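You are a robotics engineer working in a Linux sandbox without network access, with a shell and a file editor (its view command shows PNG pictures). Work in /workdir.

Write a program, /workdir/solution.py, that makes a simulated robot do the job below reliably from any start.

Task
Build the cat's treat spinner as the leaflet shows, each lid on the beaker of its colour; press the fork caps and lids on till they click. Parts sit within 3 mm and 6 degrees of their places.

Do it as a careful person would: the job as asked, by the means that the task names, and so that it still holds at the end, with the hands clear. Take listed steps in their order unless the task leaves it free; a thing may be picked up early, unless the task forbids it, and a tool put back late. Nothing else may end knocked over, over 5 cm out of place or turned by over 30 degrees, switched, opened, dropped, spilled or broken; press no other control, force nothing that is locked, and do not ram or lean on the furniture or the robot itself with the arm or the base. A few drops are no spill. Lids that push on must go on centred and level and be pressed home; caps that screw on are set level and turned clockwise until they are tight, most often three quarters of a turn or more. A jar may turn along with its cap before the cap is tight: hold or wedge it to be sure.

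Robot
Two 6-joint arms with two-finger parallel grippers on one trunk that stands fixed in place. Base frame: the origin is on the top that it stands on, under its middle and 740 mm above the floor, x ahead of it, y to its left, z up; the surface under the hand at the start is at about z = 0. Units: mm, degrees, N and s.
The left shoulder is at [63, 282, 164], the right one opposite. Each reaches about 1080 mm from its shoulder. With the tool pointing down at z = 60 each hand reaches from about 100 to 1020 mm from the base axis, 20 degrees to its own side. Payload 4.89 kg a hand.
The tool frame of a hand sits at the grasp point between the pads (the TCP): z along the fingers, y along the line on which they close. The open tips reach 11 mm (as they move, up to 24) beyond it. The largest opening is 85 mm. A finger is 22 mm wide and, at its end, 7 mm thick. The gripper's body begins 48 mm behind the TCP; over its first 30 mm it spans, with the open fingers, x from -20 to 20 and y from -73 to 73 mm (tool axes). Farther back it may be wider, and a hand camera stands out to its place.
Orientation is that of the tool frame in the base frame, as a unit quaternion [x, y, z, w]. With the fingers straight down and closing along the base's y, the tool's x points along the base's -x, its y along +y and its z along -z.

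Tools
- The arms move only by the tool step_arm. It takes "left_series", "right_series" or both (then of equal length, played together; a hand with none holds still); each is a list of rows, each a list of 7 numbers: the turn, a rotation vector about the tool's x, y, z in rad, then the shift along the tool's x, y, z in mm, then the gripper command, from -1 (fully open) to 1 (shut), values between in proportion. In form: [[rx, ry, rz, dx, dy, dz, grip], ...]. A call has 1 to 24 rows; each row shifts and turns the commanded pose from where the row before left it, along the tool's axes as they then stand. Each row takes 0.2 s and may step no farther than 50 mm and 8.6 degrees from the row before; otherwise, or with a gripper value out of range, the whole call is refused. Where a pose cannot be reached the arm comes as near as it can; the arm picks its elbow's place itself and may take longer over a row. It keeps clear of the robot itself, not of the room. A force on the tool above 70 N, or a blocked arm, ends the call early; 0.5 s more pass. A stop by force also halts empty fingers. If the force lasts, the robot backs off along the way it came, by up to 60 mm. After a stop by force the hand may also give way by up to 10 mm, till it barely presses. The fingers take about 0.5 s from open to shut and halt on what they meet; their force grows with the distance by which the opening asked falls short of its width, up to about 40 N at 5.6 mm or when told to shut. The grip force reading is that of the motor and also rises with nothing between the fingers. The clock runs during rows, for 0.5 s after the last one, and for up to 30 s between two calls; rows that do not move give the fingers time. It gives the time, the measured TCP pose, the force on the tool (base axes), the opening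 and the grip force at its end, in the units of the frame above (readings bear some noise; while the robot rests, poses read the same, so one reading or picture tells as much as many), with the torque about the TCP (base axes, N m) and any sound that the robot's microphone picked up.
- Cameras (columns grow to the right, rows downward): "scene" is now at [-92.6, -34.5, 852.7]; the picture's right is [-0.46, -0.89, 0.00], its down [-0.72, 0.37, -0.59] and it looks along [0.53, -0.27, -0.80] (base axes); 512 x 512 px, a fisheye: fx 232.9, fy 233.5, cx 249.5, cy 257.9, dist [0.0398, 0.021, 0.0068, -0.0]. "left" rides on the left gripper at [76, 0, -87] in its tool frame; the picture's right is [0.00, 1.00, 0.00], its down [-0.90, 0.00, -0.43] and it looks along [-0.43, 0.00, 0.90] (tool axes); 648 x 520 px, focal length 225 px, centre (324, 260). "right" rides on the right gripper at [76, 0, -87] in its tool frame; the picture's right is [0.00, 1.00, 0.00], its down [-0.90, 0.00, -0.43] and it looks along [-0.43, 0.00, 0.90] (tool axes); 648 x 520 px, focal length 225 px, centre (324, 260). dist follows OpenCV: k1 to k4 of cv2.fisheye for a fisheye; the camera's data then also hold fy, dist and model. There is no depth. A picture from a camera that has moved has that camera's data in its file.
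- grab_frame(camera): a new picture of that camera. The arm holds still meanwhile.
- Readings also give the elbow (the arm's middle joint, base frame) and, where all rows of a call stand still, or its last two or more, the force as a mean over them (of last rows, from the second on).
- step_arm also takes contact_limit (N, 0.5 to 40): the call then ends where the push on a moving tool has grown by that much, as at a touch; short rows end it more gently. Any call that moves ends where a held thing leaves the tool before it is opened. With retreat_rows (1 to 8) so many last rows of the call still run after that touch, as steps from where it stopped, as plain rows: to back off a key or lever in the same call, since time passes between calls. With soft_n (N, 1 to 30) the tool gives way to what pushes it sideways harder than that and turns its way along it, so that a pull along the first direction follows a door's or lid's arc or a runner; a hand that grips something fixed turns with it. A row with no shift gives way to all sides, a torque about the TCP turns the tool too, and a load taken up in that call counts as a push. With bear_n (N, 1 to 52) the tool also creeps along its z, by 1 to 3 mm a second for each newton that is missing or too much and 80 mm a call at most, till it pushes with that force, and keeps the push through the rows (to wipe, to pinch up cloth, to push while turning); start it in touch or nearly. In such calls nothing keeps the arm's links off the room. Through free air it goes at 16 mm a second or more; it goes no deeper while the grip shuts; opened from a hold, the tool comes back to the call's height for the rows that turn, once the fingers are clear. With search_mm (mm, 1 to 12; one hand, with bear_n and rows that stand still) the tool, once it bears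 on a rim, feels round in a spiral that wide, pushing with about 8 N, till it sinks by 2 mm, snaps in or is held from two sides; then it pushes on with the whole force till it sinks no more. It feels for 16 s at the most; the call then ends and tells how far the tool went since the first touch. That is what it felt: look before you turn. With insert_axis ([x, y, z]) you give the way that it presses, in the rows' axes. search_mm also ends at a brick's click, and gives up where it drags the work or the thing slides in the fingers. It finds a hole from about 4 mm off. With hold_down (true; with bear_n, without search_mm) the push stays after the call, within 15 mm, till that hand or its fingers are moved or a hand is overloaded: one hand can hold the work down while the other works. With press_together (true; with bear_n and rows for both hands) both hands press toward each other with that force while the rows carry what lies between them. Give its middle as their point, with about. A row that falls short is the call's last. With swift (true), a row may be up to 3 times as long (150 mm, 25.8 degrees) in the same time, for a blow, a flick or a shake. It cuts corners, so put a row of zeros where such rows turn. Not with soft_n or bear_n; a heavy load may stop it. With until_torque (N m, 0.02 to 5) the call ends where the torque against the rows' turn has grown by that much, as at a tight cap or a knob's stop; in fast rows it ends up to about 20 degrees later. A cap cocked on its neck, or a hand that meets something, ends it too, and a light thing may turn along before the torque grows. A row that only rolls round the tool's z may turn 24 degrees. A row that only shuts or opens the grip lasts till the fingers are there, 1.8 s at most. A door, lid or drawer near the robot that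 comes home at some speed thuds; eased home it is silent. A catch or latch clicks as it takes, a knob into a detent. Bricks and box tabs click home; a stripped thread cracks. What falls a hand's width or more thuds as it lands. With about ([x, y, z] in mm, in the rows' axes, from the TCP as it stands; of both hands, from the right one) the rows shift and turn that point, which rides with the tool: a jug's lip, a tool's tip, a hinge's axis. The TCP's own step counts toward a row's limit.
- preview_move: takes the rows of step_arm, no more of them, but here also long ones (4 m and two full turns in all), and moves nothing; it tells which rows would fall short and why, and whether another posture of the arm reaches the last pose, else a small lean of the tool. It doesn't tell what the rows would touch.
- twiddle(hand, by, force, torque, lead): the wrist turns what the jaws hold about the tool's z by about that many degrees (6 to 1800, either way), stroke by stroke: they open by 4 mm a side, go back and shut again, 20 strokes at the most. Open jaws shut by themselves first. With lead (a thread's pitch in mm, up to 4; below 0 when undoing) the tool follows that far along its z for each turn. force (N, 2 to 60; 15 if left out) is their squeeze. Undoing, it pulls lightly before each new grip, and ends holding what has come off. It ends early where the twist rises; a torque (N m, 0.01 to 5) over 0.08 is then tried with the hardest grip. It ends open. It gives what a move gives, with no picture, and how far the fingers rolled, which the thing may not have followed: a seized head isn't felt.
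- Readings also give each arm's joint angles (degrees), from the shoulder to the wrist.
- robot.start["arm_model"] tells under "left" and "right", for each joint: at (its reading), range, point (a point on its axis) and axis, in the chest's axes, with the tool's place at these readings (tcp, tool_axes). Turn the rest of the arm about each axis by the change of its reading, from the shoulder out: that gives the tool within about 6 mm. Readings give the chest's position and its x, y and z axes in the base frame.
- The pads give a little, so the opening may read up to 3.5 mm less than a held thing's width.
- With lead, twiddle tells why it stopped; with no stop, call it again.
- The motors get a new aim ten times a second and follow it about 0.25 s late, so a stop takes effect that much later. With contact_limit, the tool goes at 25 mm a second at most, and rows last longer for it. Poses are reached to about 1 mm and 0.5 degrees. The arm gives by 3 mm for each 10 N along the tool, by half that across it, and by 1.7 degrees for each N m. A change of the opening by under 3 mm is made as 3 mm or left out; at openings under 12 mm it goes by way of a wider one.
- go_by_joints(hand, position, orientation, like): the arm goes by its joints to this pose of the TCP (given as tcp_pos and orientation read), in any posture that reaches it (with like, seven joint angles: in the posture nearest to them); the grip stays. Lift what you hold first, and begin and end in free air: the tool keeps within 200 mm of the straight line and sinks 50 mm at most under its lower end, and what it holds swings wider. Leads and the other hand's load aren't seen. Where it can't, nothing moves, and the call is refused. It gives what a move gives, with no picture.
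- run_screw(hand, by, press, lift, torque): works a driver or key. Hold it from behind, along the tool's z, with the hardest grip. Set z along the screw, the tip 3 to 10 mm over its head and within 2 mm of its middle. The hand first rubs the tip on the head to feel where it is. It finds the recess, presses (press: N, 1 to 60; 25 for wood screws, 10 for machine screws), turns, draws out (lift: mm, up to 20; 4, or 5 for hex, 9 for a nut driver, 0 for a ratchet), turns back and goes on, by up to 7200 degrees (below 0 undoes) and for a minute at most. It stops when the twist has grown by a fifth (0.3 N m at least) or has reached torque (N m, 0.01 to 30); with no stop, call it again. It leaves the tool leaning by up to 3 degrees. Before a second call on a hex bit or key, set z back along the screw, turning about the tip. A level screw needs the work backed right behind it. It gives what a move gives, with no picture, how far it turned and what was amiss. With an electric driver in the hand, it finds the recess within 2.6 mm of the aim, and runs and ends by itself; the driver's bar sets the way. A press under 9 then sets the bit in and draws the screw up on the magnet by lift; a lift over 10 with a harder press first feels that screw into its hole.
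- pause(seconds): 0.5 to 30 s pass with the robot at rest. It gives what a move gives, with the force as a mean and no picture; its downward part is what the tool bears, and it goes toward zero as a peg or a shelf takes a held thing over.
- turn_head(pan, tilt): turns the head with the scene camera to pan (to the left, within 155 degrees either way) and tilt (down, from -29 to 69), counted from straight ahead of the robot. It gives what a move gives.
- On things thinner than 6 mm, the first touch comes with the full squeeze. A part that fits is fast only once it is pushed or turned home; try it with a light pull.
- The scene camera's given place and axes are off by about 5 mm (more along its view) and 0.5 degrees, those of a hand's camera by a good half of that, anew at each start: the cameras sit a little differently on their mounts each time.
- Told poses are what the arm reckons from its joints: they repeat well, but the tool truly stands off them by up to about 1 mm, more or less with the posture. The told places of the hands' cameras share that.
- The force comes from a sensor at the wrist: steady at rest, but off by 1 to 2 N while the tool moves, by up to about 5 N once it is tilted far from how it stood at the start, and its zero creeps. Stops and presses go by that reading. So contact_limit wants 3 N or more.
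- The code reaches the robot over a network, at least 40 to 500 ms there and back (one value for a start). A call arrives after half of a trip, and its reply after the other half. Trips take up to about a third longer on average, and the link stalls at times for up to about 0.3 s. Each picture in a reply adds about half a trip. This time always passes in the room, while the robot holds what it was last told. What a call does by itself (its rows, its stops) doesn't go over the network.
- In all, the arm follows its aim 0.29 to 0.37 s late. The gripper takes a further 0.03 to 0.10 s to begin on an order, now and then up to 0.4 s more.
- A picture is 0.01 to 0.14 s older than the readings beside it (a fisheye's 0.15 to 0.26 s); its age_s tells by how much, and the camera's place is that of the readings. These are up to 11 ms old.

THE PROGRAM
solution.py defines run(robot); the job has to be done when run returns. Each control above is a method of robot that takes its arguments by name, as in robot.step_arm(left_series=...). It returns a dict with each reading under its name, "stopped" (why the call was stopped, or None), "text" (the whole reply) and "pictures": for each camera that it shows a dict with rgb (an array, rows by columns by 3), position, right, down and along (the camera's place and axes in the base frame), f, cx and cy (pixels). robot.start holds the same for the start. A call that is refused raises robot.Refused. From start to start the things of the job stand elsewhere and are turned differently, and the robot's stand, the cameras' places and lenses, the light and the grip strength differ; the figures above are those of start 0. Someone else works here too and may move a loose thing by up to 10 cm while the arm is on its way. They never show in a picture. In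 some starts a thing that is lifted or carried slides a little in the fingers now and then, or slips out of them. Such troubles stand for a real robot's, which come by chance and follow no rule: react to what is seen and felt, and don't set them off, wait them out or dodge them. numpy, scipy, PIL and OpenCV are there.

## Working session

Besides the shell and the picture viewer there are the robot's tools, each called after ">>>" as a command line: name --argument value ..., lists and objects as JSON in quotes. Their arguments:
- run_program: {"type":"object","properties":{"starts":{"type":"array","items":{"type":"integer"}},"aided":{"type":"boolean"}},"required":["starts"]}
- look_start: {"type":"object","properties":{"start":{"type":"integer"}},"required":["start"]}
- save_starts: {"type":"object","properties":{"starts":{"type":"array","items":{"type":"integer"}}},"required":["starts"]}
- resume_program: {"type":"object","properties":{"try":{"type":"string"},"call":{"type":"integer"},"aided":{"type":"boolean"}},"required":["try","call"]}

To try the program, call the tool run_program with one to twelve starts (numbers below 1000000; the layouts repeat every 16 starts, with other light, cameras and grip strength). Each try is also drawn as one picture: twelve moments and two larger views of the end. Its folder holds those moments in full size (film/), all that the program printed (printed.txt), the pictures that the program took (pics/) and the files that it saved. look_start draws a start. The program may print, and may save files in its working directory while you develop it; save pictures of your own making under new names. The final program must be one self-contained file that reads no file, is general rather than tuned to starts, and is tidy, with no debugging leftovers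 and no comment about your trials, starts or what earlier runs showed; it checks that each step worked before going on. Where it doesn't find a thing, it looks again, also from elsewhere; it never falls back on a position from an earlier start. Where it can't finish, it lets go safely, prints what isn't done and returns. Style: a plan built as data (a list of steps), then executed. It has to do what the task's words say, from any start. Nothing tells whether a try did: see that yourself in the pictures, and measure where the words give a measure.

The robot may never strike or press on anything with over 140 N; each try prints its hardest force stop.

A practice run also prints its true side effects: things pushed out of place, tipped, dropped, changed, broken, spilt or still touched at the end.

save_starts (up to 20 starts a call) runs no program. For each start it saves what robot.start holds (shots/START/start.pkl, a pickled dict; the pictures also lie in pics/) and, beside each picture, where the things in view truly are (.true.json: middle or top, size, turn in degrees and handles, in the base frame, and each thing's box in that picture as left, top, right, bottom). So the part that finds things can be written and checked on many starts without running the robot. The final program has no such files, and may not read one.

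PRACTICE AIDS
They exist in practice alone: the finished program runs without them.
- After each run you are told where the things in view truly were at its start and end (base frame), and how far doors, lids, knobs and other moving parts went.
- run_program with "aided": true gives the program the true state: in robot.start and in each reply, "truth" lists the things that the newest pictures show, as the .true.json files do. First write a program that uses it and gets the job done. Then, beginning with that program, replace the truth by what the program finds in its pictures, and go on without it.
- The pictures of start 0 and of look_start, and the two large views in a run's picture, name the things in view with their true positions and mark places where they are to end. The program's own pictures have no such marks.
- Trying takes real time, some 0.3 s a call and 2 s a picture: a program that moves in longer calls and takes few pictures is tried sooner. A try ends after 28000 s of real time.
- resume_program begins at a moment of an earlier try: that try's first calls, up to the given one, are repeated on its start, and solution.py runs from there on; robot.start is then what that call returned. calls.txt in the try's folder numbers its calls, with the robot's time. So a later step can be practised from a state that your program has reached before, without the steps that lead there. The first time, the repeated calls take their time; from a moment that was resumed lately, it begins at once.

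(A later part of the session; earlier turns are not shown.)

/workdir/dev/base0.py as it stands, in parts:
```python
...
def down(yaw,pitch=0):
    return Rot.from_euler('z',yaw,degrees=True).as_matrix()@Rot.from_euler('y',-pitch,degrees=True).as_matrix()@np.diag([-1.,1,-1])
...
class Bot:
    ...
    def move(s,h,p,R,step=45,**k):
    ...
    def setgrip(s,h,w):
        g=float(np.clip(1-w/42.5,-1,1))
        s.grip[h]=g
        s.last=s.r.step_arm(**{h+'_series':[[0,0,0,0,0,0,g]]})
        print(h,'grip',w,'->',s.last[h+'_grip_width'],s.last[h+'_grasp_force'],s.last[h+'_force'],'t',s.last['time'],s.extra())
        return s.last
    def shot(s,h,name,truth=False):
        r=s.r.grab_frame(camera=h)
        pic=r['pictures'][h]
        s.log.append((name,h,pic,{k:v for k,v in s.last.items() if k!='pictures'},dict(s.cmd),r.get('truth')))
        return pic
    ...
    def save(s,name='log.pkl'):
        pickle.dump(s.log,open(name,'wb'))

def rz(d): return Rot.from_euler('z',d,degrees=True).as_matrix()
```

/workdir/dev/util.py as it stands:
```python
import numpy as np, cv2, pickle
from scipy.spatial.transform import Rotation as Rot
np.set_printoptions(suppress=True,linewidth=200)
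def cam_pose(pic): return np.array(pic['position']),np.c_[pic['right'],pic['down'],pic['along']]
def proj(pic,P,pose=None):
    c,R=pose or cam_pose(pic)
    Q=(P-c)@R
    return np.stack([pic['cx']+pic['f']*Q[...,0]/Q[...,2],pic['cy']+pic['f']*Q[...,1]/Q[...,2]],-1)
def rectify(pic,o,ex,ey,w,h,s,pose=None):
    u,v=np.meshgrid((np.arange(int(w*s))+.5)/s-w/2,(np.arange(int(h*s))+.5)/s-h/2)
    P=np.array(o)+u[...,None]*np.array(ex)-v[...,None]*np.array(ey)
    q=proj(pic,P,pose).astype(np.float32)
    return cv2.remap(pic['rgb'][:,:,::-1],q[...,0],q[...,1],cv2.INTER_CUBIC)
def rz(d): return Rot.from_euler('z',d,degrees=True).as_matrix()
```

>>> run_program --starts '[0]' --aided true

```text
start 0: the program ran to its end; ended at 176 s after 107 calls; force stops 0; side effects: none; picture: runs/007_start0/film.png
truly, at the start (base frame, mm): spinner base middle [291.0, -66.0, 14.0], turned -89.0 degrees; treat trough middle [119.0, 198.0, 11.0], turned -25.0 degrees; upright middle [418.0, 67.0, 57.0], turned 41.0 degrees; upright middle [138.0, 38.0, 57.0], turned 168.0 degrees; upright middle [288.0, 281.0, 57.0], turned -159.0 degrees; upright middle [412.0, 353.0, 57.0], turned -90.0 degrees; red beaker middle [479.0, -146.0, 40.0], turned -104.0 degrees; yellow beaker middle [410.0, -460.0, 40.0], turned -51.0 degrees; blue beaker middle [345.0, -327.0, 40.0], turned -115.0 degrees; fork cap middle [448.0, 203.0, 9.0], turned -128.0 degrees; fork cap middle [354.0, 194.0, 9.0], turned 160.0 degrees; fork cap middle [645.0, 190.0, 9.0], turned -85.0 degrees; fork cap middle [313.0, 334.0, 9.0], turned 164.0 degrees; red lid middle [440.0, -269.0, 8.0], turned 72.0 degrees; leaflet middle [644.0, -100.0, 133.0], turned -90.0 degrees
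truly, at the end (base frame, mm): spinner base middle [291.0, -66.0, 14.0], turned -89.0 degrees; treat trough middle [119.0, 198.0, 11.0], turned -25.0 degrees; upright middle [313.0, -277.0, 23.0], turned -89.0 degrees; upright middle [138.0, 38.0, 57.0], turned 168.0 degrees; upright middle [288.0, 281.0, 57.0], turned -159.0 degrees; upright middle [318.0, 63.0, 66.0], turned -89.0 degrees; red beaker middle [479.0, -146.0, 40.0], turned -104.0 degrees; yellow beaker middle [410.0, -460.0, 40.0], turned -51.0 degrees; blue beaker middle [345.0, -327.0, 40.0], turned -115.0 degrees; fork cap middle [448.0, 203.0, 9.0], turned -128.0 degrees; fork cap middle [354.0, 194.0, 9.0], turned 160.0 degrees; fork cap middle [645.0, 190.0, 9.0], turned -85.0 degrees; fork cap middle [313.0, 334.0, 9.0], turned 164.0 degrees; red lid middle [440.0, -269.0, 8.0], turned 72.0 degrees; yellow lid middle [149.0, -287.0, 8.0], turned 90.0 degrees; blue lid middle [219.0, -389.0, 8.0], turned -44.0 degrees
1, 0.2] w 0.0 t 129.3 ['left hand out of reach, approached as far as the arm can: row 1 (row 1: the arm would meet the other arm; short by 36.0 mm and 0.0 degrees)']
left to [319.8 -24.6 105. ] err [  2.3 -75.8 154.1] [-0.23 -0.   -1.19] F [-0.7, 0.5, 0.3] w 0.0 t 131.1 ['left hand out of reach, approached as far as the arm can: row 1 (row 1: the arm would meet the other arm; short by 42.0 mm and 0.0 degrees)']
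left press {'bear_n': 10, 'search_mm': 5} [322.2, -100.9, 183.1] F [-0.2, 0.8, -0.1] t 144.2 ["left hand out of reach, approached as far as the arm can: row 3 (row 3: the arm would meet the robot's body; short by 0.0 mm and 0.0 degrees)"]
left grip 40 -> 40.0 0.0 [-0.1, 0.5, 0.1] t 145.7 []
left to [319.8 -24.6 260. ] err [  0.4 -28.3 -29.6] [-0.34 -0.   -0.73] F [-0.2, 0.4, 0.2] w 40.0 t 147.1 ['left hand out of reach, approached as far as the arm can: row 2 (row 2: the arm would meet the other arm; short by 5.0 mm and 0.0 degrees)']
left grip 40 -> 40.0 0.1 [-0.2, 0.0, 0.1] t 148.9 []
left to [412. 353. 260.] err [-1.1 -0.1  2.3] [0.11 0.11 0.11] F [-0.1, 0.4, 0.3] w 40.0 t 151.9 []
left to [412. 353. 108.] err [-0.7  0.6  2.3] [0.34 0.23 0.11] F [0.0, 0.4, 0.4] w 40.0 t 153.8 []
left grip 0 -> 18.0 39.9 [0.1, 0.1, 0.3] t 155.8 []
left to [412. 353. 260.] err [-1.  -0.6  2.5] [0.34 0.11 0.11] F [0.1, 0.3, -0.2] w 18.0 t 158.3 []
left to [315.3  63.3 260. ] err [-0.5 -0.6  1.2] [0.23 0.23 0.19] F [-0.2, 0.2, -0.5] w 18.0 t 160.9 []
left to [315.3  63.3 139. ] err [-0.6  0.4  1.3] [0.11 0.23 0.19] F [-0.9, 0.2, -0.5] w 18.0 t 162.5 []
left to [315.3  63.3 105. ] err [-0.3  0.2 35. ] [0.11 0.35 0.19] F [0.3, -0.1, 0.9] w 18.0 t 164.4 ['stopped in row 1 (left hand): touch']
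left press {'bear_n': 10, 'search_mm': 5} [317.3, 61.8, 121.9] F [-0.4, 0.2, 1.1] t 169.6 ['the left tool went since the first touch: [2.2, -1.9, -17.7]', 'stopped in row 3 (left hand): it sank and bears again, or is held from two sides; the commanded pose is now the measured one']
left grip 40 -> 40.0 0.1 [-0.1, 0.3, 0.2] t 171.0 []
left to [315.3  63.3 260. ] err [-0.7 -0.4  0. ] [ 0.   -0.23  0.08] F [0.2, 0.9, -1.1] w 40.0 t 172.9 []
   TRUTH [('upright', [313.0, -277.0, 23.0], -89.0, 103, [0.0, 46.0]), ('upright', [138.0, 38.0, 57.0], 168.0, 0, [0.0, 113.0]), ('upright', [288.0, 281.0, 57.0], -159.0, 0, [0.0, 113.0]), ('upright', [318.0, 63.0, 66.0], -89.0, 0, [9.0, 122.0])]
left to [450. 300. 300.] err [-0.2  0.   0.4] [-0.34 -0.11  0.  ] F [-0.1, 0.5, 0.3] w 40.0 t 175.9 []
```

```bash
cd /workdir; cut -c1-260 runs/007_start0/printed.txt | sed -n 3,75p | sed -e 's/err.*F / /' -e 's/out of reach, approached as far as the arm can//' | grep -v '\[\]$' | head -30; python3 -c "
import pickle,cv2,numpy as np,glob
L=pickle.load(open('runs/007_start0/log.pkl','rb'))
print([l[0] for l in L])
ims=[cv2.rotate(l[2]['rgb'][:,:,::-1],cv2.ROTATE_180)[150:] for l in L]
ims=[ims[i] for i in (0,1,2,3,4,5,7,9,13,-2)]
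cv2.imwrite('view/a.png',np.vstack([np.hstack(ims[i:i+2]) for i in range(0,10,2)]))
"
```

```text
right to [ 423.2 -476.3  214.1]  [-0.3, -0.6, -0.8] w 85.2 t 12.7 ["right hand : row 4 (row 4: the arm would meet the robot's body; short by 3.0 mm and 7.0 degrees)"]
right to [ 423.2 -476.3   94.1]  [-0.2, -0.7, -0.8] w 85.2 t 14.0 ["right hand : row 1 (row 1: the arm would meet the robot's body; short by 14.0 mm and 7.0 degrees)"]
right to [ 423.2 -476.3  214.1]  [-0.3, -0.7, -0.6] w 85.2 t 15.8 ["right hand : row 1 (row 1: the arm would meet the robot's body; short by 3.0 mm and 7.0 degrees)"]
right to [ 500. -400.  300.]  [-0.3, -0.9, -0.8] w 85.2 t 17.0 ["right hand : row 1 (row 1: the arm would meet the robot's body; short by 14.0 mm and 7.0 degrees)"]
left to [432.4 332.6 284.7]  [-0.1, 1.2, 1.9] w 85.2 t 22.2 ['left hand : row 11 (row 11: the arm would meet the other arm; short by 6.0 mm and 7.0 degrees)']
left to [432.4 332.6 164.7]  [-0.3, 1.4, 1.1] w 85.2 t 23.5 ['left hand : row 1 (row 1: the arm would meet the other arm; short by 32.0 mm and 5.0 degrees)']
left to [432.4 332.6 284.7]  [-0.2, 1.5, 1.4] w 85.2 t 25.3 ['left hand : row 1 (row 1: the arm would meet the other arm; short by 7.0 mm and 8.0 degrees)']
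left to [440.9 353.  284.7]  [-0.2, 1.5, 1.0] w 85.2 t 26.5 ['left hand : row 1 (row 1: the arm would meet the other arm; short by 4.0 mm and 7.0 degrees)']
left to [440.9 353.  164.7]  [0.1, 1.4, 1.3] w 85.2 t 27.7 ['left hand : row 1 (row 1: the arm would meet the other arm; short by 19.0 mm and 7.0 degrees)']
left to [440.9 353.  284.7]  [-0.3, 1.2, 1.2] w 85.2 t 29.6 ['left hand : row 1 (row 1: the arm would meet the other arm; short by 4.0 mm and 7.0 degrees)']
left to [409.7 353.  221.7]  [-0.1, 1.7, 1.3] w 85.2 t 30.8 ['left hand : row 1 (row 1: the arm would meet the other arm; short by 14.0 mm and 8.0 degrees)']
left to [409.7 353.  101.7]  [-0.3, 1.4, 1.4] w 85.2 t 32.1 ['left hand : row 1 (row 1: the arm would meet the other arm; short by 36.0 mm and 8.0 degrees)']
left to [409.7 353.  221.7]  [-0.3, 1.6, 1.5] w 85.2 t 33.9 ['left hand : row 1 (row 1: the arm would meet the other arm; short by 14.0 mm and 8.0 degrees)']
left to [421.9 380.1 284.7]  [-0.4, 1.5, 1.4] w 85.2 t 35.1 ['left hand : row 1 (row 1: the arm would meet the other arm; short by 4.0 mm and 8.0 degrees)']
left to [421.9 380.1 164.7]  [-0.5, 1.5, 1.3] w 85.2 t 36.4 ['left hand : row 1 (row 1: the arm would meet the other arm; short by 9.0 mm and 8.0 degrees)']
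left to [421.9 380.1 284.7]  [-0.3, 1.6, 1.2] w 85.2 t 38.1 ['left hand : row 1 (row 1: the arm would meet the other arm; short by 4.0 mm and 8.0 degrees)']
left to [400. 300. 300.]  [0.1, 1.1, 1.0] w 85.2 t 39.4 ['left hand : row 1 (row 1: the arm would meet the other arm; short by 6.0 mm and 7.0 degrees)']
left to [155.3 181.1 200. ]  [-0.5, 1.3, 1.3] w 85.2 t 40.6 ['left hand : row 1 (row 1: the arm would meet the other arm; short by 37.0 mm and 7.0 degrees)']
left to [155.3 181.1  31. ]  [-0.3, 1.3, 1.4] w 70.4 t 43.3 ['left hand : row 1 (row 1: the arm would meet the other arm; short by 41.0 mm and 7.0 degrees)']
left to [155.3 181.1 200. ]  [0.0, 1.3, 1.3] w 0.0 t 47.2 ['left hand : row 1 (row 1: the arm would meet the other arm; short by 37.0 mm and 7.0 degrees)']
left to [250. 150. 200.]  [-0.4, 1.6, 1.3] w 0.0 t 49.0 ['left hand : row 1 (row 1: the arm would meet the other arm; short by 31.0 mm and 7.0 degrees)']
left to [ 245.6 -107.3  200. ]  [-0.2, 1.6, 1.2] w 0.0 t 50.2 ['left hand : row 1 (row 1: the arm would meet the other arm; short by 44.0 mm and 8.0 degrees)']
left to [ 245.6 -107.3   62. ]  [-0.1, 1.6, 1.5] w 0.0 t 51.5 ['left hand : row 1 (row 1: the arm would meet the other arm; short by 44.0 mm and 7.0 degrees)']
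left to [ 245.6 -107.3   38. ]  [-0.2, 1.6, 1.4] w 0.0 t 53.2 ['left hand : row 1 (row 1: the arm would meet the other arm; short by 45.0 mm and 7.0 degrees)']
left to [ 245.6 -107.3  200. ]  [-0.1, 1.4, 1.5] w 65.2 t 56.6 ['left hand : row 1 (row 1: the arm would meet the other arm; short by 44.0 mm and 8.0 degrees)']
   TRUTH [('treat trough', [119.0, 198.0, 11.0], -25.0, 0, [0.0, 22.0])]
left to [ 323.6 -194.6  139. ]  [-0.5, 0.7, -0.7] w 18.0 t 71.9 ['left hand : row 2 (row 2: the arm would meet the other arm; short by 6.0 mm and 0.0 degrees)']
left to [ 323.6 -194.6  105. ]  [-0.1, 0.8, -0.5] w 18.0 t 73.7 ['left hand : row 1 (row 1: the arm would meet the other arm; short by 41.0 mm and 0.0 degrees)']
left press {'bear_n': 10, 'search_mm': 5} [324.4, -195.1, 184.2] F [-0.9, 0.8, -0.9] t 86.7 ["left hand : row 1, 2, 3 (row 1: the arm would meet the robot's body; short by 0.0 mm and 0.0 degrees)"]
left to [138.  38. 260.]  [0.1, 0.4, -0.7] w 40.0 t 93.1 ['left hand : row 3 (row 3: the arm would meet the other arm; short by 21.0 mm and 7.0 degrees)']
['beaker', 'beaker', 'upright', 'upright', 'upright', 'upright', 'trough', 'trough', 'trough', 'trough', 'trough', 'trough', 'up', 'up', 'up', 'up', 'up', 'up', 'up', 'up', 'up', 'up', 'up', 'up', 'up', 'up', 'up', 'up']
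```

View /workdir/view/a.png

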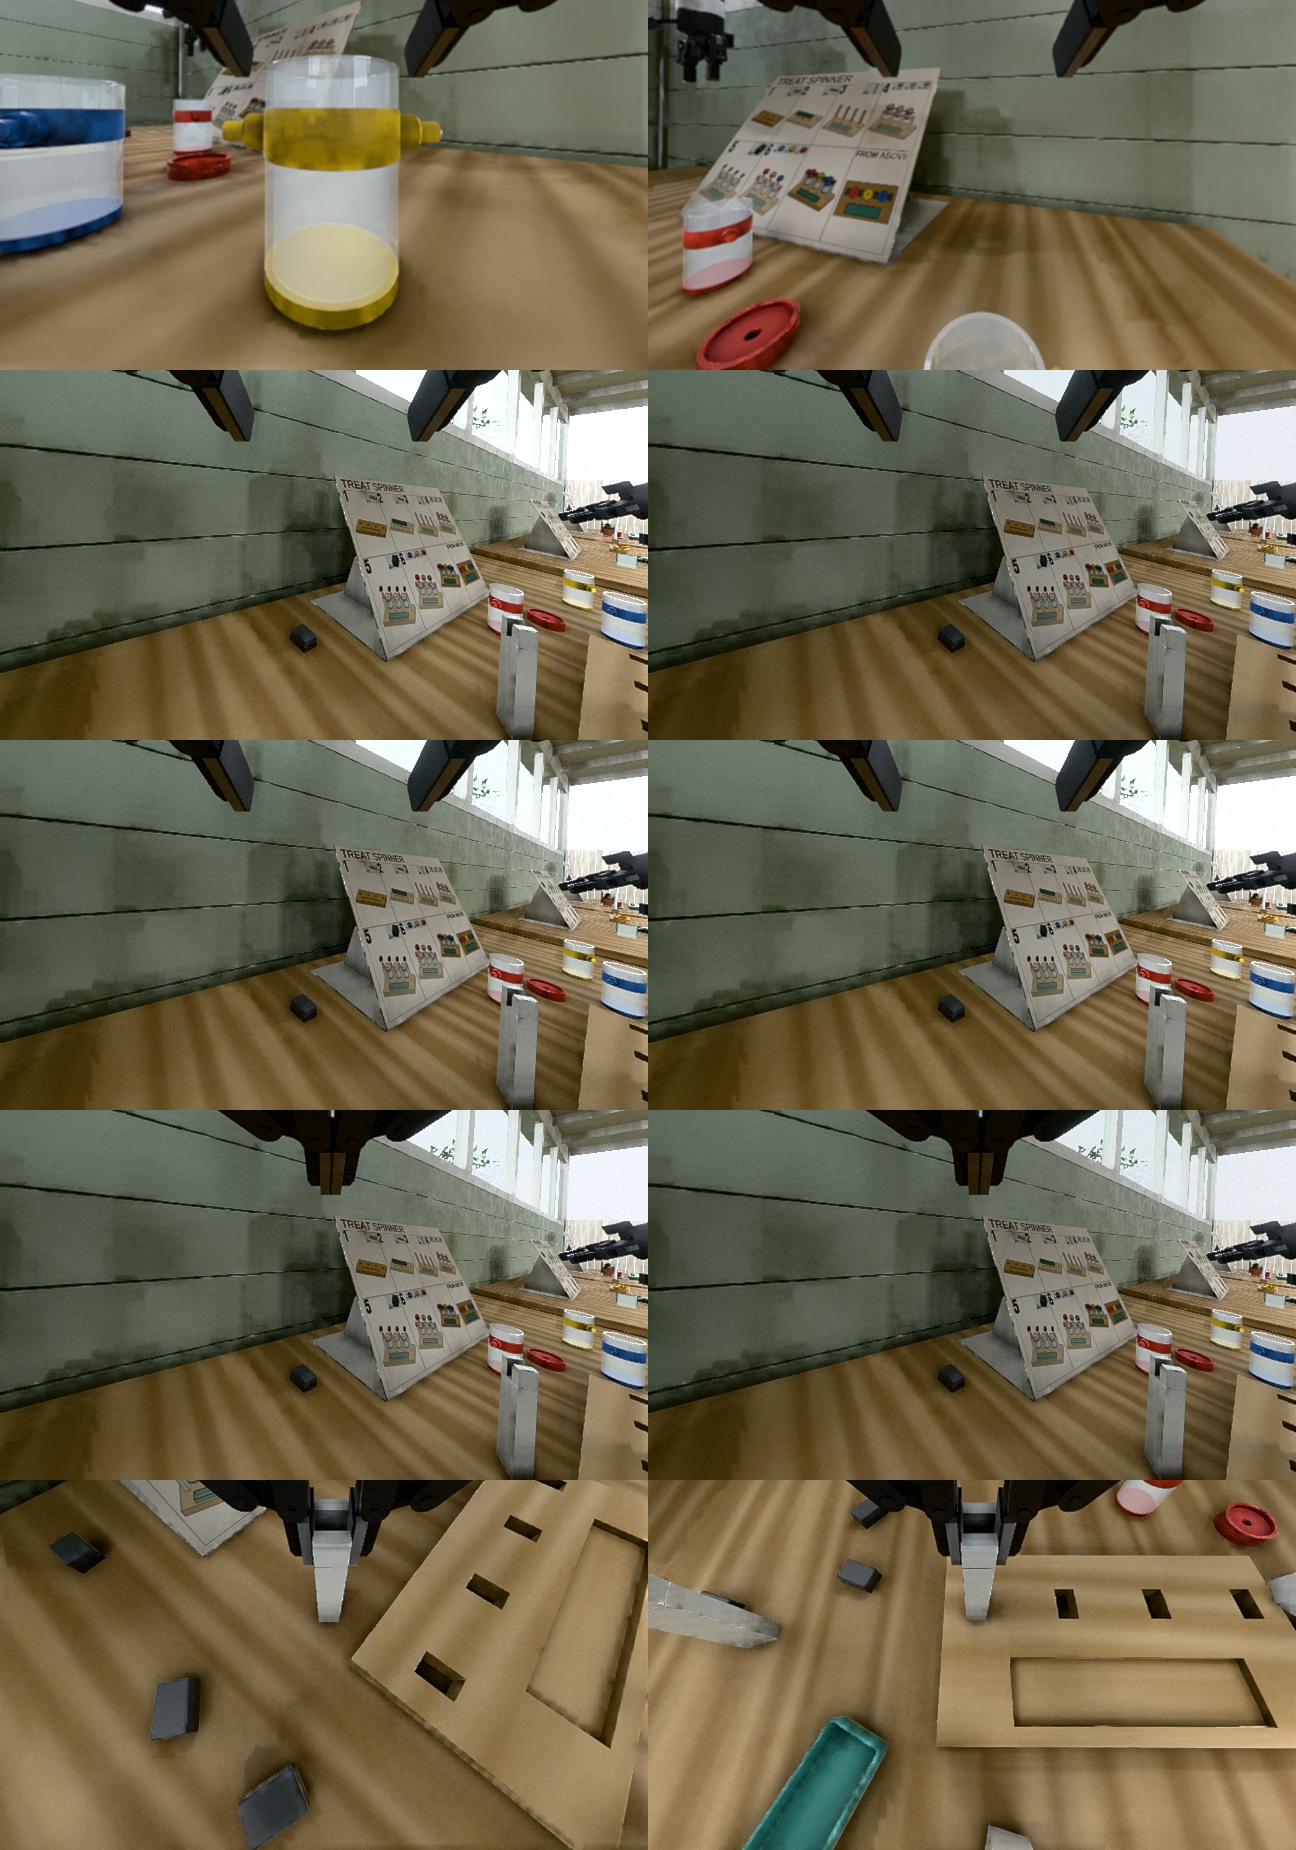

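```bash
cd /workdir; cat dev/base0.py > solution.py; cat >> solution.py <<'EOF'
import time
def run(robot):
    b=Bot(robot)
    b.move('right',[655,-257,380],down(0))
    b.move('left',[600,300,380],down(0))
    b.move('left',[520,286,400],down(0))
    b.move('right',[450,-286,300],down(0))
    rng=np.random.default_rng(0); out=[]
    def rows(poses,w):
        p0,R0=b.cmd['right']; rs=[]
        for p,R in poses:
            rs.append([float(v) for v in list(Rot.from_matrix(R0.T@R).as_rotvec())+list(R0.T@(p-p0))+[1-w/42.5]])
            p0,R0=p,R
        return rs
    t0=time.time()
    for i in range(420):
        w=float(rng.choice([0,40,85]))
        yaw=rng.uniform(-150,150); z=rng.choice([30,60,110,180,260,330])
        R=down(yaw); kind='base'
        if i<130:
            a=rng.uniform(-40,60); s=np.array([60,-420,z])+rz(a)@[400,0,0]; e=np.array([60,-420,z])+rz(a)@[100,0,0]
        elif i<230:
            kind='tilt'; R=down(yaw,rng.choice([-45,-30,30,45]))
            a=rng.uniform(-20,60); s=np.array([60,-420,z])+rz(a)@[480,0,0]; e=np.array([60,-420,z])+rz(a)@[60,0,0]
        elif i<340:
            kind='mast'; s=np.array([330,rng.uniform(-160,100),z]); e=np.array([-150,rng.uniform(-160,100),z]); R=down(yaw+30)
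        else:
            kind='other'; s=np.array([rng.uniform(200,600),-100,z]); e=np.array([rng.uniform(150,600),400,z]); R=down(yaw+30)
        poses=[(b.cmd['right'][0],down(yaw)),(s,R),(e,R)]
        r=robot.preview_move(right_series=rows(poses,w))
        out.append((kind,w,s,e,R,r['text']))
    print(time.time()-t0, robot.pause(seconds=.5)['time'])
    pickle.dump((out,{k:v for k,v in b.last.items() if k!='pictures'}),open('probe.pkl','wb'))
    b.move('right',[500,-100,330],down(0))
    b.move('right',[500,60,330],down(90,0)); b.shot('right','hand')
    b.move('right',[500,30,330],down(90,20)); b.shot('right','hand')
    b.move('right',[500,30,330],down(90,0))
    b.move('right',[500,30,380],down(-90,0))
    b.move('right',[500,-20,380],down(-90,-25)); b.shot('right','hand')
    b.move('left',[520,286,250],down(0));b.shot('right','hand')
    b.move('left',[520,286,250],down(80));b.shot('right','hand')
    b.setgrip('left',0);b.shot('right','hand')
    b.save()
EOF
```

```text
(no output)
```

>>> run_program --starts '[0]'

```text
start 0: the program ran to its end; ended at 195 s after 440 calls; force stops 0; side effects: none; picture: runs/008_start0/film.png
truly, at the start (base frame, mm): spinner base middle [291.0, -66.0, 14.0], turned -89.0 degrees; treat trough middle [119.0, 198.0, 11.0], turned -25.0 degrees; upright middle [418.0, 67.0, 57.0], turned 41.0 degrees; upright middle [138.0, 38.0, 57.0], turned 168.0 degrees; upright middle [288.0, 281.0, 57.0], turned -159.0 degrees; upright middle [412.0, 353.0, 57.0], turned -90.0 degrees; red beaker middle [479.0, -146.0, 40.0], turned -104.0 degrees; yellow beaker middle [410.0, -460.0, 40.0], turned -51.0 degrees; blue beaker middle [345.0, -327.0, 40.0], turned -115.0 degrees; fork cap middle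 [448.0, 203.0, 9.0], turned -128.0 degrees; fork cap middle [354.0, 194.0, 9.0], turned 160.0 degrees; fork cap middle [645.0, 190.0, 9.0], turned -85.0 degrees; fork cap middle [313.0, 334.0, 9.0], turned 164.0 degrees; red lid middle [440.0, -269.0, 8.0], turned 72.0 degrees; leaflet middle [644.0, -100.0, 133.0], turned -90.0 degrees
truly, at the end (base frame, mm): spinner base middle [291.0, -66.0, 14.0], turned -89.0 degrees; treat trough middle [119.0, 198.0, 11.0], turned -25.0 degrees; upright middle [418.0, 67.0, 57.0], turned 41.0 degrees; upright middle [138.0, 38.0, 57.0], turned 168.0 degrees; upright middle [288.0, 281.0, 57.0], turned -159.0 degrees; upright middle [412.0, 353.0, 57.0], turned -90.0 degrees; red beaker middle [479.0, -146.0, 40.0], turned -104.0 degrees; yellow beaker middle [410.0, -460.0, 40.0], turned -51.0 degrees; blue beaker middle [345.0, -327.0, 40.0], turned -115.0 degrees; fork cap middle [448.0, 203.0, 9.0], turned -128.0 degrees; fork cap middle [354.0, 194.0, 9.0], turned 160.0 degrees; fork cap middle [645.0, 190.0, 9.0], turned -85.0 degrees; fork cap middle [313.0, 334.0, 9.0], turned 164.0 degrees; red lid middle [440.0, -269.0, 8.0], turned 72.0 degrees; yellow lid middle [149.0, -287.0, 8.0], turned 90.0 degrees; blue lid middle [219.0, -389.0, 8.0], turned -44.0 degrees
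right to [ 655. -257.  380.] err [0.  0.3 0.2] [ 0.    0.   -0.11] F [0.3, -0.6, -0.7] w 85.2 t 1.6 []
left to [600. 300. 380.] err [-0.6  0.2 -0.7] [ 0.   -0.11  0.  ] F [0.9, 0.4, 0.2] w 85.2 t 3.2 []
left to [520. 286. 400.] err [0.4 0.7 0.2] [ 0.   -0.11  0.  ] F [0.3, 0.2, -0.2] w 85.2 t 4.7 []
right to [ 450. -286.  300.] err [0.1 0.1 0. ] [ 0.    0.   -0.11] F [-0.3, 0.1, -0.4] w 85.2 t 6.8 []
151.49375247955322 167.8
right to [ 500. -100.  330.] err [0.2 0.4 0. ] [-0.23  0.11 -0.11] F [-0.7, -0.4, -1.2] w 85.2 t 169.9 []
right to [500.  60. 330.] err [-0.2 -0.1 -0.4] [ 0.08 -0.08  0.08] F [-0.3, -0.3, -0.9] w 85.2 t 173.4 []
right to [500.  30. 330.] err [-0.3 -0.2  0. ] [ 0.12 -0.08 -0.01] F [-0.3, 0.7, -1.3] w 85.2 t 175.6 []
right to [500.  30. 330.] err [0.1 0.3 0.4] [ 0.24  0.08 -0.16] F [-0.4, -0.3, -0.6] w 85.2 t 177.8 []
right to [500.  30. 380.] err [ 0.3 -0.1  1.2] [-0.16 -0.    0.16] F [-0.3, 0.3, -0.8] w 85.2 t 183.5 []
right to [500. -20. 380.] err [0.5 0.4 0.3] [-0.17 -0.05  0.24] F [-0.2, 0.6, -1.7] w 85.2 t 185.4 []
left to [520. 286. 250.] err [ 0.3  0.3 -0.3] [ 0.    0.11 -0.11] F [-0.1, 0.4, 0.3] w 85.2 t 187.8 []
left to [520. 286. 250.] err [ 0.4  0.5 -0.4] [ 0.01  0.16 -0.14] F [0.7, 0.1, -0.7] w 85.2 t 191.6 []
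left grip 0 -> 0.0 31.4 [0.5, 0.3, -0.7] t 193.8 []
```

```bash
cd /workdir; python3 -c "
import pickle,cv2,numpy as np,re,collections
out,last=pickle.load(open('runs/008_start0/probe.pkl','rb'))
c=collections.Counter((o[0],re.sub(r'[0-9.]+ (mm|degrees)','N',o[5])[:170]) for o in out)
for k,v in c.most_common(22): print(v,k)
L=pickle.load(open('runs/008_start0/log.pkl','rb'))
ims=[l[2]['rgb'][:,:,::-1] for l in L]
ims=[(255*(i/255)**.6).astype(np.uint8)[:330] for i in ims[2:]]
cv2.imwrite('view/a.png',np.vstack([np.hstack(ims[i:i+2]) for i in range(0,4,2)]))
"
```

```text
68 ('base', "right hand would fall short: row 3 (row 3: the arm would meet the robot's body; short by N and N; no clear posture reaches the last pose from here)")
68 ('tilt', "right hand would fall short: row 3 (row 3: the arm would meet the robot's body; short by N and N; no clear posture reaches the last pose from here)")
50 ('mast', "right hand would fall short: row 3 (row 3: the arm would meet the robot's body; short by N and N; no clear posture reaches the last pose from here; it does with the tool ")
40 ('base', "right hand would fall short: row 3 (row 3: the arm would meet the robot's body; short by N and N; no clear posture reaches the last pose from here; it does with the tool ")
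31 ('mast', "right hand would fall short: row 3 (row 3: the arm would meet the robot's body; short by N and N; another posture of the arm reaches the last pose)")
30 ('other', 'right hand would fall short: row 3 (row 3: the arm would meet the other arm; short by N and N; no clear posture reaches the last pose from here; it does with the tool tur')
20 ('mast', 'every row is in reach')
19 ('other', 'every row is in reach')
16 ('other', 'right hand would fall short: row 3 (row 3: the arm would meet the other arm; short by N and N; no clear posture reaches the last pose from here)')
14 ('tilt', 'every row is in reach')
13 ('tilt', "right hand would fall short: row 3 (row 3: the arm would meet the robot's body; short by N and N; no clear posture reaches the last pose from here; it does with the tool ")
10 ('base', "right hand would fall short: row 3 (row 3: the arm can't take that pose from this posture; short by N and N; no clear posture reaches the last pose from here; it does wit")
9 ('other', 'right hand would fall short: row 3 (row 3: joint 3 at its end (1 is at the shoulder); short by N and N; no clear posture reaches the last pose from here; it does with the')
7 ('mast', 'right hand would fall short: row 3 (row 3: joint 6 at its end (1 is at the shoulder); short by N and N; another posture of the arm reaches the last pose)')
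5 ('base', 'right hand would fall short: row 3 (row 3: joint 6 at its end (1 is at the shoulder); short by N and N; no clear posture reaches the last pose from here; it does with the')
4 ('tilt', "right hand would fall short: row 3 (row 3: the arm can't take that pose from this posture; short by N and N; no clear posture reaches the last pose from here; it does wit")
3 ('base', 'right hand would fall short: row 3 (row 3: joint 6 at its end (1 is at the shoulder); short by N and N; no clear posture reaches the last pose from here)')
2 ('base', 'right hand would fall short: row 2, 3 (row 2: joint 6 at its end (1 is at the shoulder); short by N and N; no clear posture reaches the last pose from here; it does with ')
2 ('base', 'right hand would fall short: row 2, 3 (row 2: joint 6 at its end (1 is at the shoulder); short by N and N; no clear posture reaches the last pose from here)')
2 ('mast', 'right hand would fall short: row 3 (row 3: joint 6 at its end (1 is at the shoulder); short by N and N; no clear posture reaches the last pose from here; it does with the')
2 ('other', "right hand would fall short: row 3 (row 3: the arm would meet the robot's body; short by N and N; no clear posture reaches the last pose from here)")
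2 ('other', 'right hand would fall short: row 3 (row 3: the arm is stretched; short by N and N; no clear posture reaches the last pose from here)')
```

View /workdir/view/a.png

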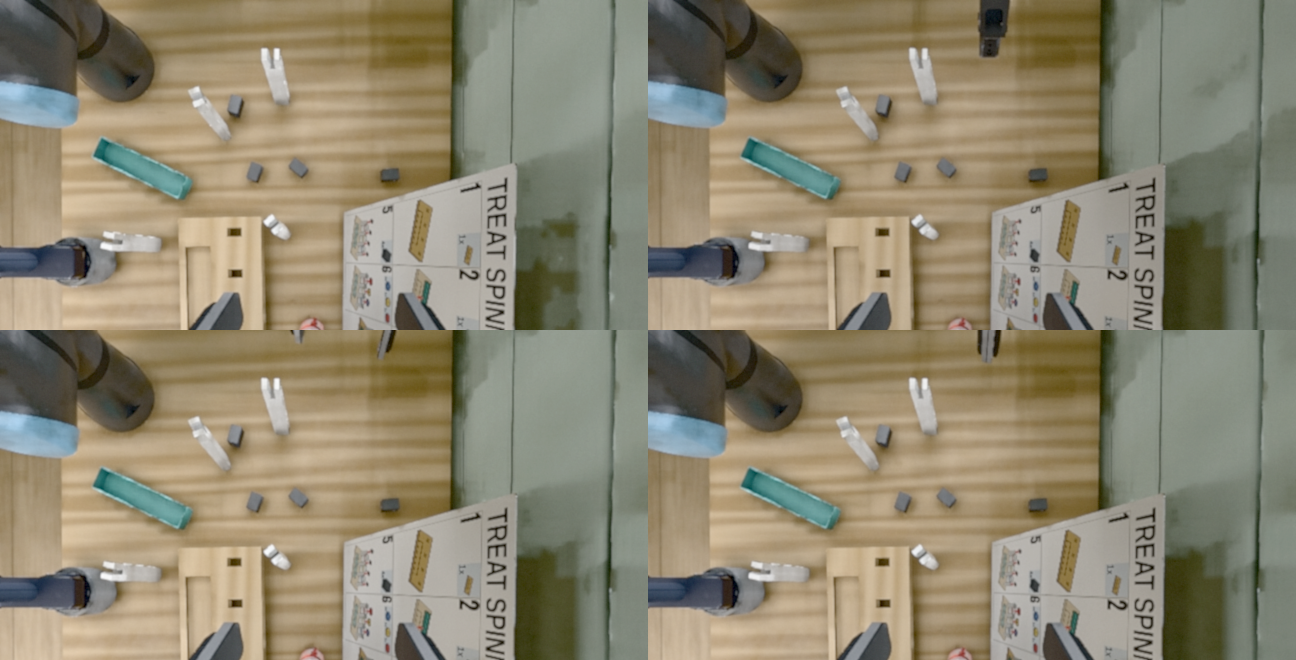

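```bash
cd /workdir; cat > dev/fitcol.py <<'EOF'
import sys,re; sys.path.insert(0,'dev')
from util import *
def ik(side,P,R):
    m=np.array([1,-side,1.]); z=R[:,2]*m; x=R[:,0]*m
    w3=(P*m-[60,-420,164])-242*z
    r=np.hypot(*w3[:2]); q1=np.arctan2(w3[1],w3[0])-np.arcsin(min(134/r,1))
    f=np.array([np.cos(q1),np.sin(q1),0]); l=np.array([-np.sin(q1),np.cos(q1),0])
    a=np.cross(z,l); a/=np.linalg.norm(a)
    w2=w3-100*a; u,v=w2@f,w2[2]; d=np.hypot(u,v)
    q4=np.arccos(np.clip((d*d-425**2-392**2)/(2*425*392),-1,1))
    q2=np.arctan2(u,v)-np.arctan2(392*np.sin(q4),425+392*np.cos(q4))
    q5=q2+q4-np.arctan2(-a[2],a@f); q6=np.arccos(z@l); q7=np.arctan2(np.cross(-a,x)@z,-a@x)
    up=np.array([0,0,1.]); e=425*(np.sin(q2)*f+np.cos(q2)*up); w1=w2-134*l
    W=lambda p:(p+[60,-420,164])*m
    caps={'base':(W(-164*up),W(-130*up),75),'sh':(W(-100*up),W(20*up),60),'hous':(W(38*l),W(158*l),60),'upper':(W(138*l),W(138*l+e*400/425),50),
      'elbow':(W(e+27*l),W(e+147*l),55),'fore':(W(e+7*l),W(w1+7*l),38),'w1':(W(w1-13*l),W(w1+127*l),40),'w2':(W(w2-10*a),W(w2+110*a),40),'w3':(W(w3-20*z),W(w3+60*z),40)}
    return np.degrees([q1,q2,q4,q5,q6,q7]),caps
def seg(a,b,c,d):
    t=np.linspace(0,1,60)[:,None]; p=a+t*(b-a); v=d-c
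    s=np.clip((p-c)@v/max(v@v,1e-9),0,1)[:,None]
    return np.linalg.norm(p-c-s*v,axis=1).min()
if __name__=='__main__':
  L=pickle.load(open('runs/003_start0/log.pkl','rb'))
  for l in L[0],L[4],L[16]:
    d=l[3];h=l[1]; print(ik(1 if h=='left' else -1,np.array(d[h+'_tcp_pos']),Rot.from_quat(d[h+'_orientation']).as_matrix())[0].round(1),d[h+'_joint angles'])
  out,last=pickle.load(open('runs/008_start0/probe.pkl','rb'))
  lp,lR=np.array(last['left_tcp_pos']),Rot.from_quat(last['left_orientation']).as_matrix()
  def hand(p,R,w):
    T=lambda *v:p+R@np.array(v,float)
    return {'gbase':(T(0,0,-150),T(0,0,-100),38),'cam':(T(76,0,-87),T(76,0,-87),0),'knuck':(T(0,-55,-63),T(0,55,-63),18),'f1':(T(0,w/2+8,-40),T(0,w/2+8,5),12),'f2':(T(0,-w/2-8,-40),T(0,-w/2-8,5),12)}
  _,lc=ik(1,lp,lR); lc.update(hand(lp,lR,85))
  rows=[]
  for kind,w,s,e,R,t in out:
    m=re.search(r"short: row 3 \(row 3: the arm would meet.*?short by ([0-9.]+) mm and ([0-9.]+)",t)
    if not m: continue
    p=e+(s-e)/np.linalg.norm(s-e)*float(m[1]); q,c=ik(-1,p,R); mv=hand(p,R,w); mv.update({k:c[k] for k in('w1','w2','w3')})
    if kind in('base','tilt'): tg={k:c[k] for k in('base','sh','hous','upper','fore')}
    elif kind=='mast': tg={'mast':(np.array([0,0,0.]),np.array([0,0,900.]),0)}; mv.update(c)
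    else: tg=lc; mv.update(c)
    ds=sorted((seg(a[0],a[1],b[0],b[1])-a[2]-b[2],ka,kb) for ka,a in mv.items() for kb,b in tg.items() if not (kb=='fore' and ka in('w1','w2','w3') and kind!='other'))
    ds2=[d for d in ds if d[1]!='cam']; dc=[d for d in ds if d[1]=='cam'][0]
    rows.append((kind,w,p,R,q,ds2[0],dc,m[2]))
  pickle.dump(rows,open('dev/bound.pkl','wb'))
  import collections
  g=collections.defaultdict(list)
  for kind,w,p,R,q,d,dc,ang in rows:
    k=(kind,)+(d[1:] if d[0]<dc[0]-30 else dc[1:]); g[k].append(int(d[0] if d[0]<dc[0]-30 else dc[0]))
  for k,v in sorted(g.items()): print(k,sorted(v))
EOF
python3 dev/fitcol.py
```

```text
[  8.3 -10.5 133.4 172.7  96.2   5.5] [8.5, -10.5, 0.0, 133.4, 172.8, 96.4, 5.6]
[ 46.9  21.5 112.3 172.8 123.6  34.6] [47.0, 21.5, 0.0, 112.3, 172.8, 123.6, 34.6]
[-11.2 -14.9 134.3 119.3  90.  -11.2] [-11.2, -14.9, 0.0, 134.3, 119.4, 90.0, -11.2]
('base', 'cam', 'fore') [139]
('base', 'cam', 'hous') [37, 40, 40, 41, 41, 41, 47, 48, 51, 52, 60, 64, 65, 71]
('base', 'f1', 'hous') [19, 19, 20, 21, 22, 23, 25, 28, 31, 42, 43, 49, 58, 65, 68, 75, 78, 79, 87, 89, 90, 90, 91, 93, 94, 96, 98, 105]
('base', 'f1', 'upper') [86]
('base', 'f2', 'hous') [21, 22, 24, 29, 35, 63, 90, 97, 103]
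('base', 'f2', 'upper') [81]
('base', 'gbase', 'fore') [109, 109, 109, 109, 109]
('base', 'gbase', 'hous') [46]
('base', 'knuck', 'hous') [20, 27, 31, 31, 32, 32, 32, 32, 32, 33, 33, 33, 41, 41, 42, 42, 42, 50]
('base', 'w1', 'sh') [36, 36, 36, 36, 36, 36, 37, 37, 37, 38, 38, 38, 38, 38, 38, 38, 38, 38, 38, 38, 38, 38, 38, 38, 38, 38, 38, 39, 39, 39]
('mast', 'cam', 'mast') [15, 15, 20, 21, 22, 24, 29, 31, 31, 34, 36, 36, 68, 71]
('mast', 'knuck', 'mast') [-14, -14, -11, -10, -4, -2, 0, 2, 12, 12, 14, 20, 23, 29, 30, 37, 39, 39, 40, 40, 41, 42, 44]
('mast', 'w1', 'mast') [-4]
('mast', 'w2', 'mast') [-36, -32, -31, -28, -28, -26, -24, -24, -23, -23, -22, -18, -14, -9, -6, -6, -3, -2, -2, -1, -1, 0, 0, 0, 2, 4, 9, 11, 12, 12, 15, 21, 23, 24, 30, 30, 32, 34, 36, 38, 39, 41]
('mast', 'w3', 'mast') [-21]
('other', 'cam', 'f2') [31]
('other', 'cam', 'hous') [40, 41, 43, 45]
('other', 'cam', 'sh') [48]
('other', 'cam', 'upper') [26]
('other', 'f2', 'hous') [13]
('other', 'gbase', 'hous') [41]
('other', 'gbase', 'knuck') [-14, -8]
('other', 'knuck', 'base') [33]
('other', 'knuck', 'hous') [22, 22, 30]
('other', 'knuck', 'upper') [17]
('other', 'w1', 'f2') [16, 17]
('other', 'w1', 'knuck') [36]
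('other', 'w2', 'cam') [9, 10, 19]
('other', 'w2', 'f2') [5]
('other', 'w2', 'fore') [1, 11]
('other', 'w2', 'gbase') [-5, -1]
('other', 'w2', 'upper') [21]
('other', 'w3', 'cam') [6, 8]
('other', 'w3', 'f1') [6]
('other', 'w3', 'f2') [1, 4]
('other', 'w3', 'fore') [2, 5, 38, 44]
('other', 'w3', 'knuck') [-1, 0, 1, 9, 9]
('other', 'w3', 'w2') [6, 7, 10, 11, 11, 17]
('tilt', 'cam', 'fore') [68]
('tilt', 'cam', 'hous') [33, 34, 35, 36, 37, 37, 37, 57, 95, 99, 121, 127, 137, 166]
('tilt', 'f1', 'base') [23]
('tilt', 'f1', 'hous') [17, 21, 24, 24, 25, 31, 35, 37, 50]
('tilt', 'f1', 'sh') [24, 27]
('tilt', 'f1', 'upper') [18, 21, 29]
('tilt', 'f2', 'base') [17, 25]
('tilt', 'f2', 'hous') [15, 16, 29, 32, 126]
('tilt', 'f2', 'sh') [23]
('tilt', 'f2', 'upper') [16]
('tilt', 'gbase', 'fore') [103, 138, 143]
('tilt', 'knuck', 'hous') [11, 17, 19, 20, 23, 27, 30, 32, 32, 39, 82]
('tilt', 'knuck', 'upper') [25]
('tilt', 'w1', 'sh') [37, 37, 37, 37, 37, 37, 37, 38, 38, 38, 38, 38, 38, 38]
('tilt', 'w2', 'hous') [40, 40, 42, 42, 43]
('tilt', 'w2', 'upper') [36, 38, 39, 39, 39, 40, 40]
('tilt', 'w3', 'upper') [42]
```

```bash
cd /workdir; python3 -c "
import sys; sys.path.insert(0,'dev')
from util import *
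from fitcol import *
L=[l for l in pickle.load(open('runs/005_start0/log.pkl','rb')) if l[0] in('mast',)]
L2=pickle.load(open('runs/003_start0/log.pkl','rb'))
L3=pickle.load(open('runs/005_start0/log.pkl','rb'))
ims=[]
for l in L[1:]+[L2[-1]]:
    im=rectify(l[2],[-50,0,300],[1,0,0],[0,0,1],400,700,1).copy()
    for x in range(-250,151,50): cv2.line(im,(x+250,0),(x+250,699),(255,255,0) if x==0 else (90,90,90),1)
    for z in range(0,651,100): cv2.line(im,(0,650-z),(399,650-z),(90,90,90),1)
    ims.append(im)
cv2.imwrite('view/a.png',np.hstack(ims))
for kind,w,p,R,q,d,dc,ang in pickle.load(open('dev/bound.pkl','rb')):
    if kind in('base','tilt') and min(d[0],dc[0]-15)>55: print(kind,w,p.round(),q.round(),R[:,2].round(1),int(d[0]),d[1:],int(dc[0]),dc[2],ang)
" | head -24
```

```text
base 40.0 [ 179. -343.  330.] [-38. -63. 120.  56.  90. 102.] [ 0.  0. -1.] 90 ('f2', 'hous') 205 hous 0.0
base 85.0 [ 196. -356.  330.] [-38. -61. 120.  59.  90. -94.] [ 0.  0. -1.] 86 ('f1', 'upper') 156 fore 0.0
base 85.0 [ 231. -505.  260.] [-71. -54. 131.  77.  90. -38.] [ 0.  0. -1.] 68 ('f1', 'hous') 138 hous 0.0
base 40.0 [ 255. -451.  260.] [-52. -53. 131.  78.  90. -59.] [ 0.  0. -1.] 78 ('f1', 'hous') 139 fore 0.0
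base 85.0 [ 266. -423.  180.] [-41. -52. 143.  90.  90.   7.] [ 0.  0. -1.] 78 ('f2', 'hous') 71 hous 0.0
base 0.0 [ 202. -362.  330.] [-38. -59. 120.  61.  90.  44.] [ 0.  0. -1.] 103 ('f2', 'hous') 183 upper 0.0
base 40.0 [ 173. -339.  330.] [-39. -65. 119.  55.  90. -27.] [ 0.  0. -1.] 90 ('f1', 'hous') 134 fore 0.0
base 85.0 [ 179. -343.  330.] [-38. -63. 120.  56.  90.  78.] [ 0.  0. -1.] 81 ('f2', 'upper') 199 hous 0.0
base 40.0 [ 236. -473.  260.] [-64. -56. 131.  75.  90. -57.] [ 0.  0. -1.] 65 ('f1', 'hous') 136 sh 0.0
base 85.0 [ 251. -458.  260.] [-55. -53. 131.  78.  90. -73.] [ 0.  0. -1.] 58 ('f1', 'hous') 143 fore 0.0
base 85.0 [ 220. -376.  330.] [-39. -56. 120.  64.  90.   1.] [ 0.  0. -1.] 109 ('gbase', 'fore') 158 fore 0.0
base 0.0 [ 241. -506.  180.] [ -68.  -54.  143.   89.   90. -172.] [ 0.  0. -1.] 75 ('f1', 'hous') 186 hous 0.0
base 40.0 [ 239. -437.  330.] [-54. -53. 120.  67.  90. -57.] [ 0.  0. -1.] 109 ('gbase', 'fore') 139 fore 0.0
base 0.0 [ 192. -353.  330.] [ -38.  -61.  120.   59.   90. -132.] [ 0.  0. -1.] 98 ('f1', 'hous') 189 fore 0.0
base 40.0 [ 176. -339.  330.] [ -37.  -64.  120.   56.   90. -165.] [ 0.  0. -1.] 93 ('f1', 'hous') 217 fore 0.0
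base 0.0 [ 236. -496.  260.] [ -68.  -54.  131.   77.   90. -132.] [ 0.  0. -1.] 87 ('f1', 'hous') 189 fore 0.0
base 85.0 [ 222. -443.  330.] [-63. -57. 120.  63.  90. -90.] [ 0.  0. -1.] 94 ('f1', 'hous') 153 fore 0.0
base 85.0 [ 261. -422.  260.] [-42. -52. 131.  79.  90.  81.] [ 0.  0. -1.] 63 ('f2', 'hous') 175 hous 0.0
base 40.0 [ 236. -443.  330.] [-56. -54. 120.  67.  90. -21.] [ 0.  0. -1.] 109 ('gbase', 'fore') 145 fore 0.0
base 85.0 [ 236. -394.  330.] [ -40.  -54.  120.   67.   90. -125.] [ 0.  0. -1.] 105 ('f1', 'hous') 182 fore 0.0
base 40.0 [ 173. -340.  330.] [-39. -65. 119.  55.  90. -40.] [ 0.  0. -1.] 90 ('f1', 'hous') 131 fore 0.0
base 0.0 [ 160. -329.  330.] [-41. -67. 119.  52.  90. -96.] [ 0.  0. -1.] 89 ('f1', 'hous') 157 fore 0.0
base 0.0 [ 237. -493.  260.] [-67. -54. 131.  77.  90. -15.] [ 0.  0. -1.] 91 ('f1', 'hous') 133 hous 0.0
base 85.0 [ 258. -444.  260.] [-49. -52. 131.  78.  90.  -8.] [ 0.  0. -1.] 96 ('f1', 'hous') 136 hous 0.0
```

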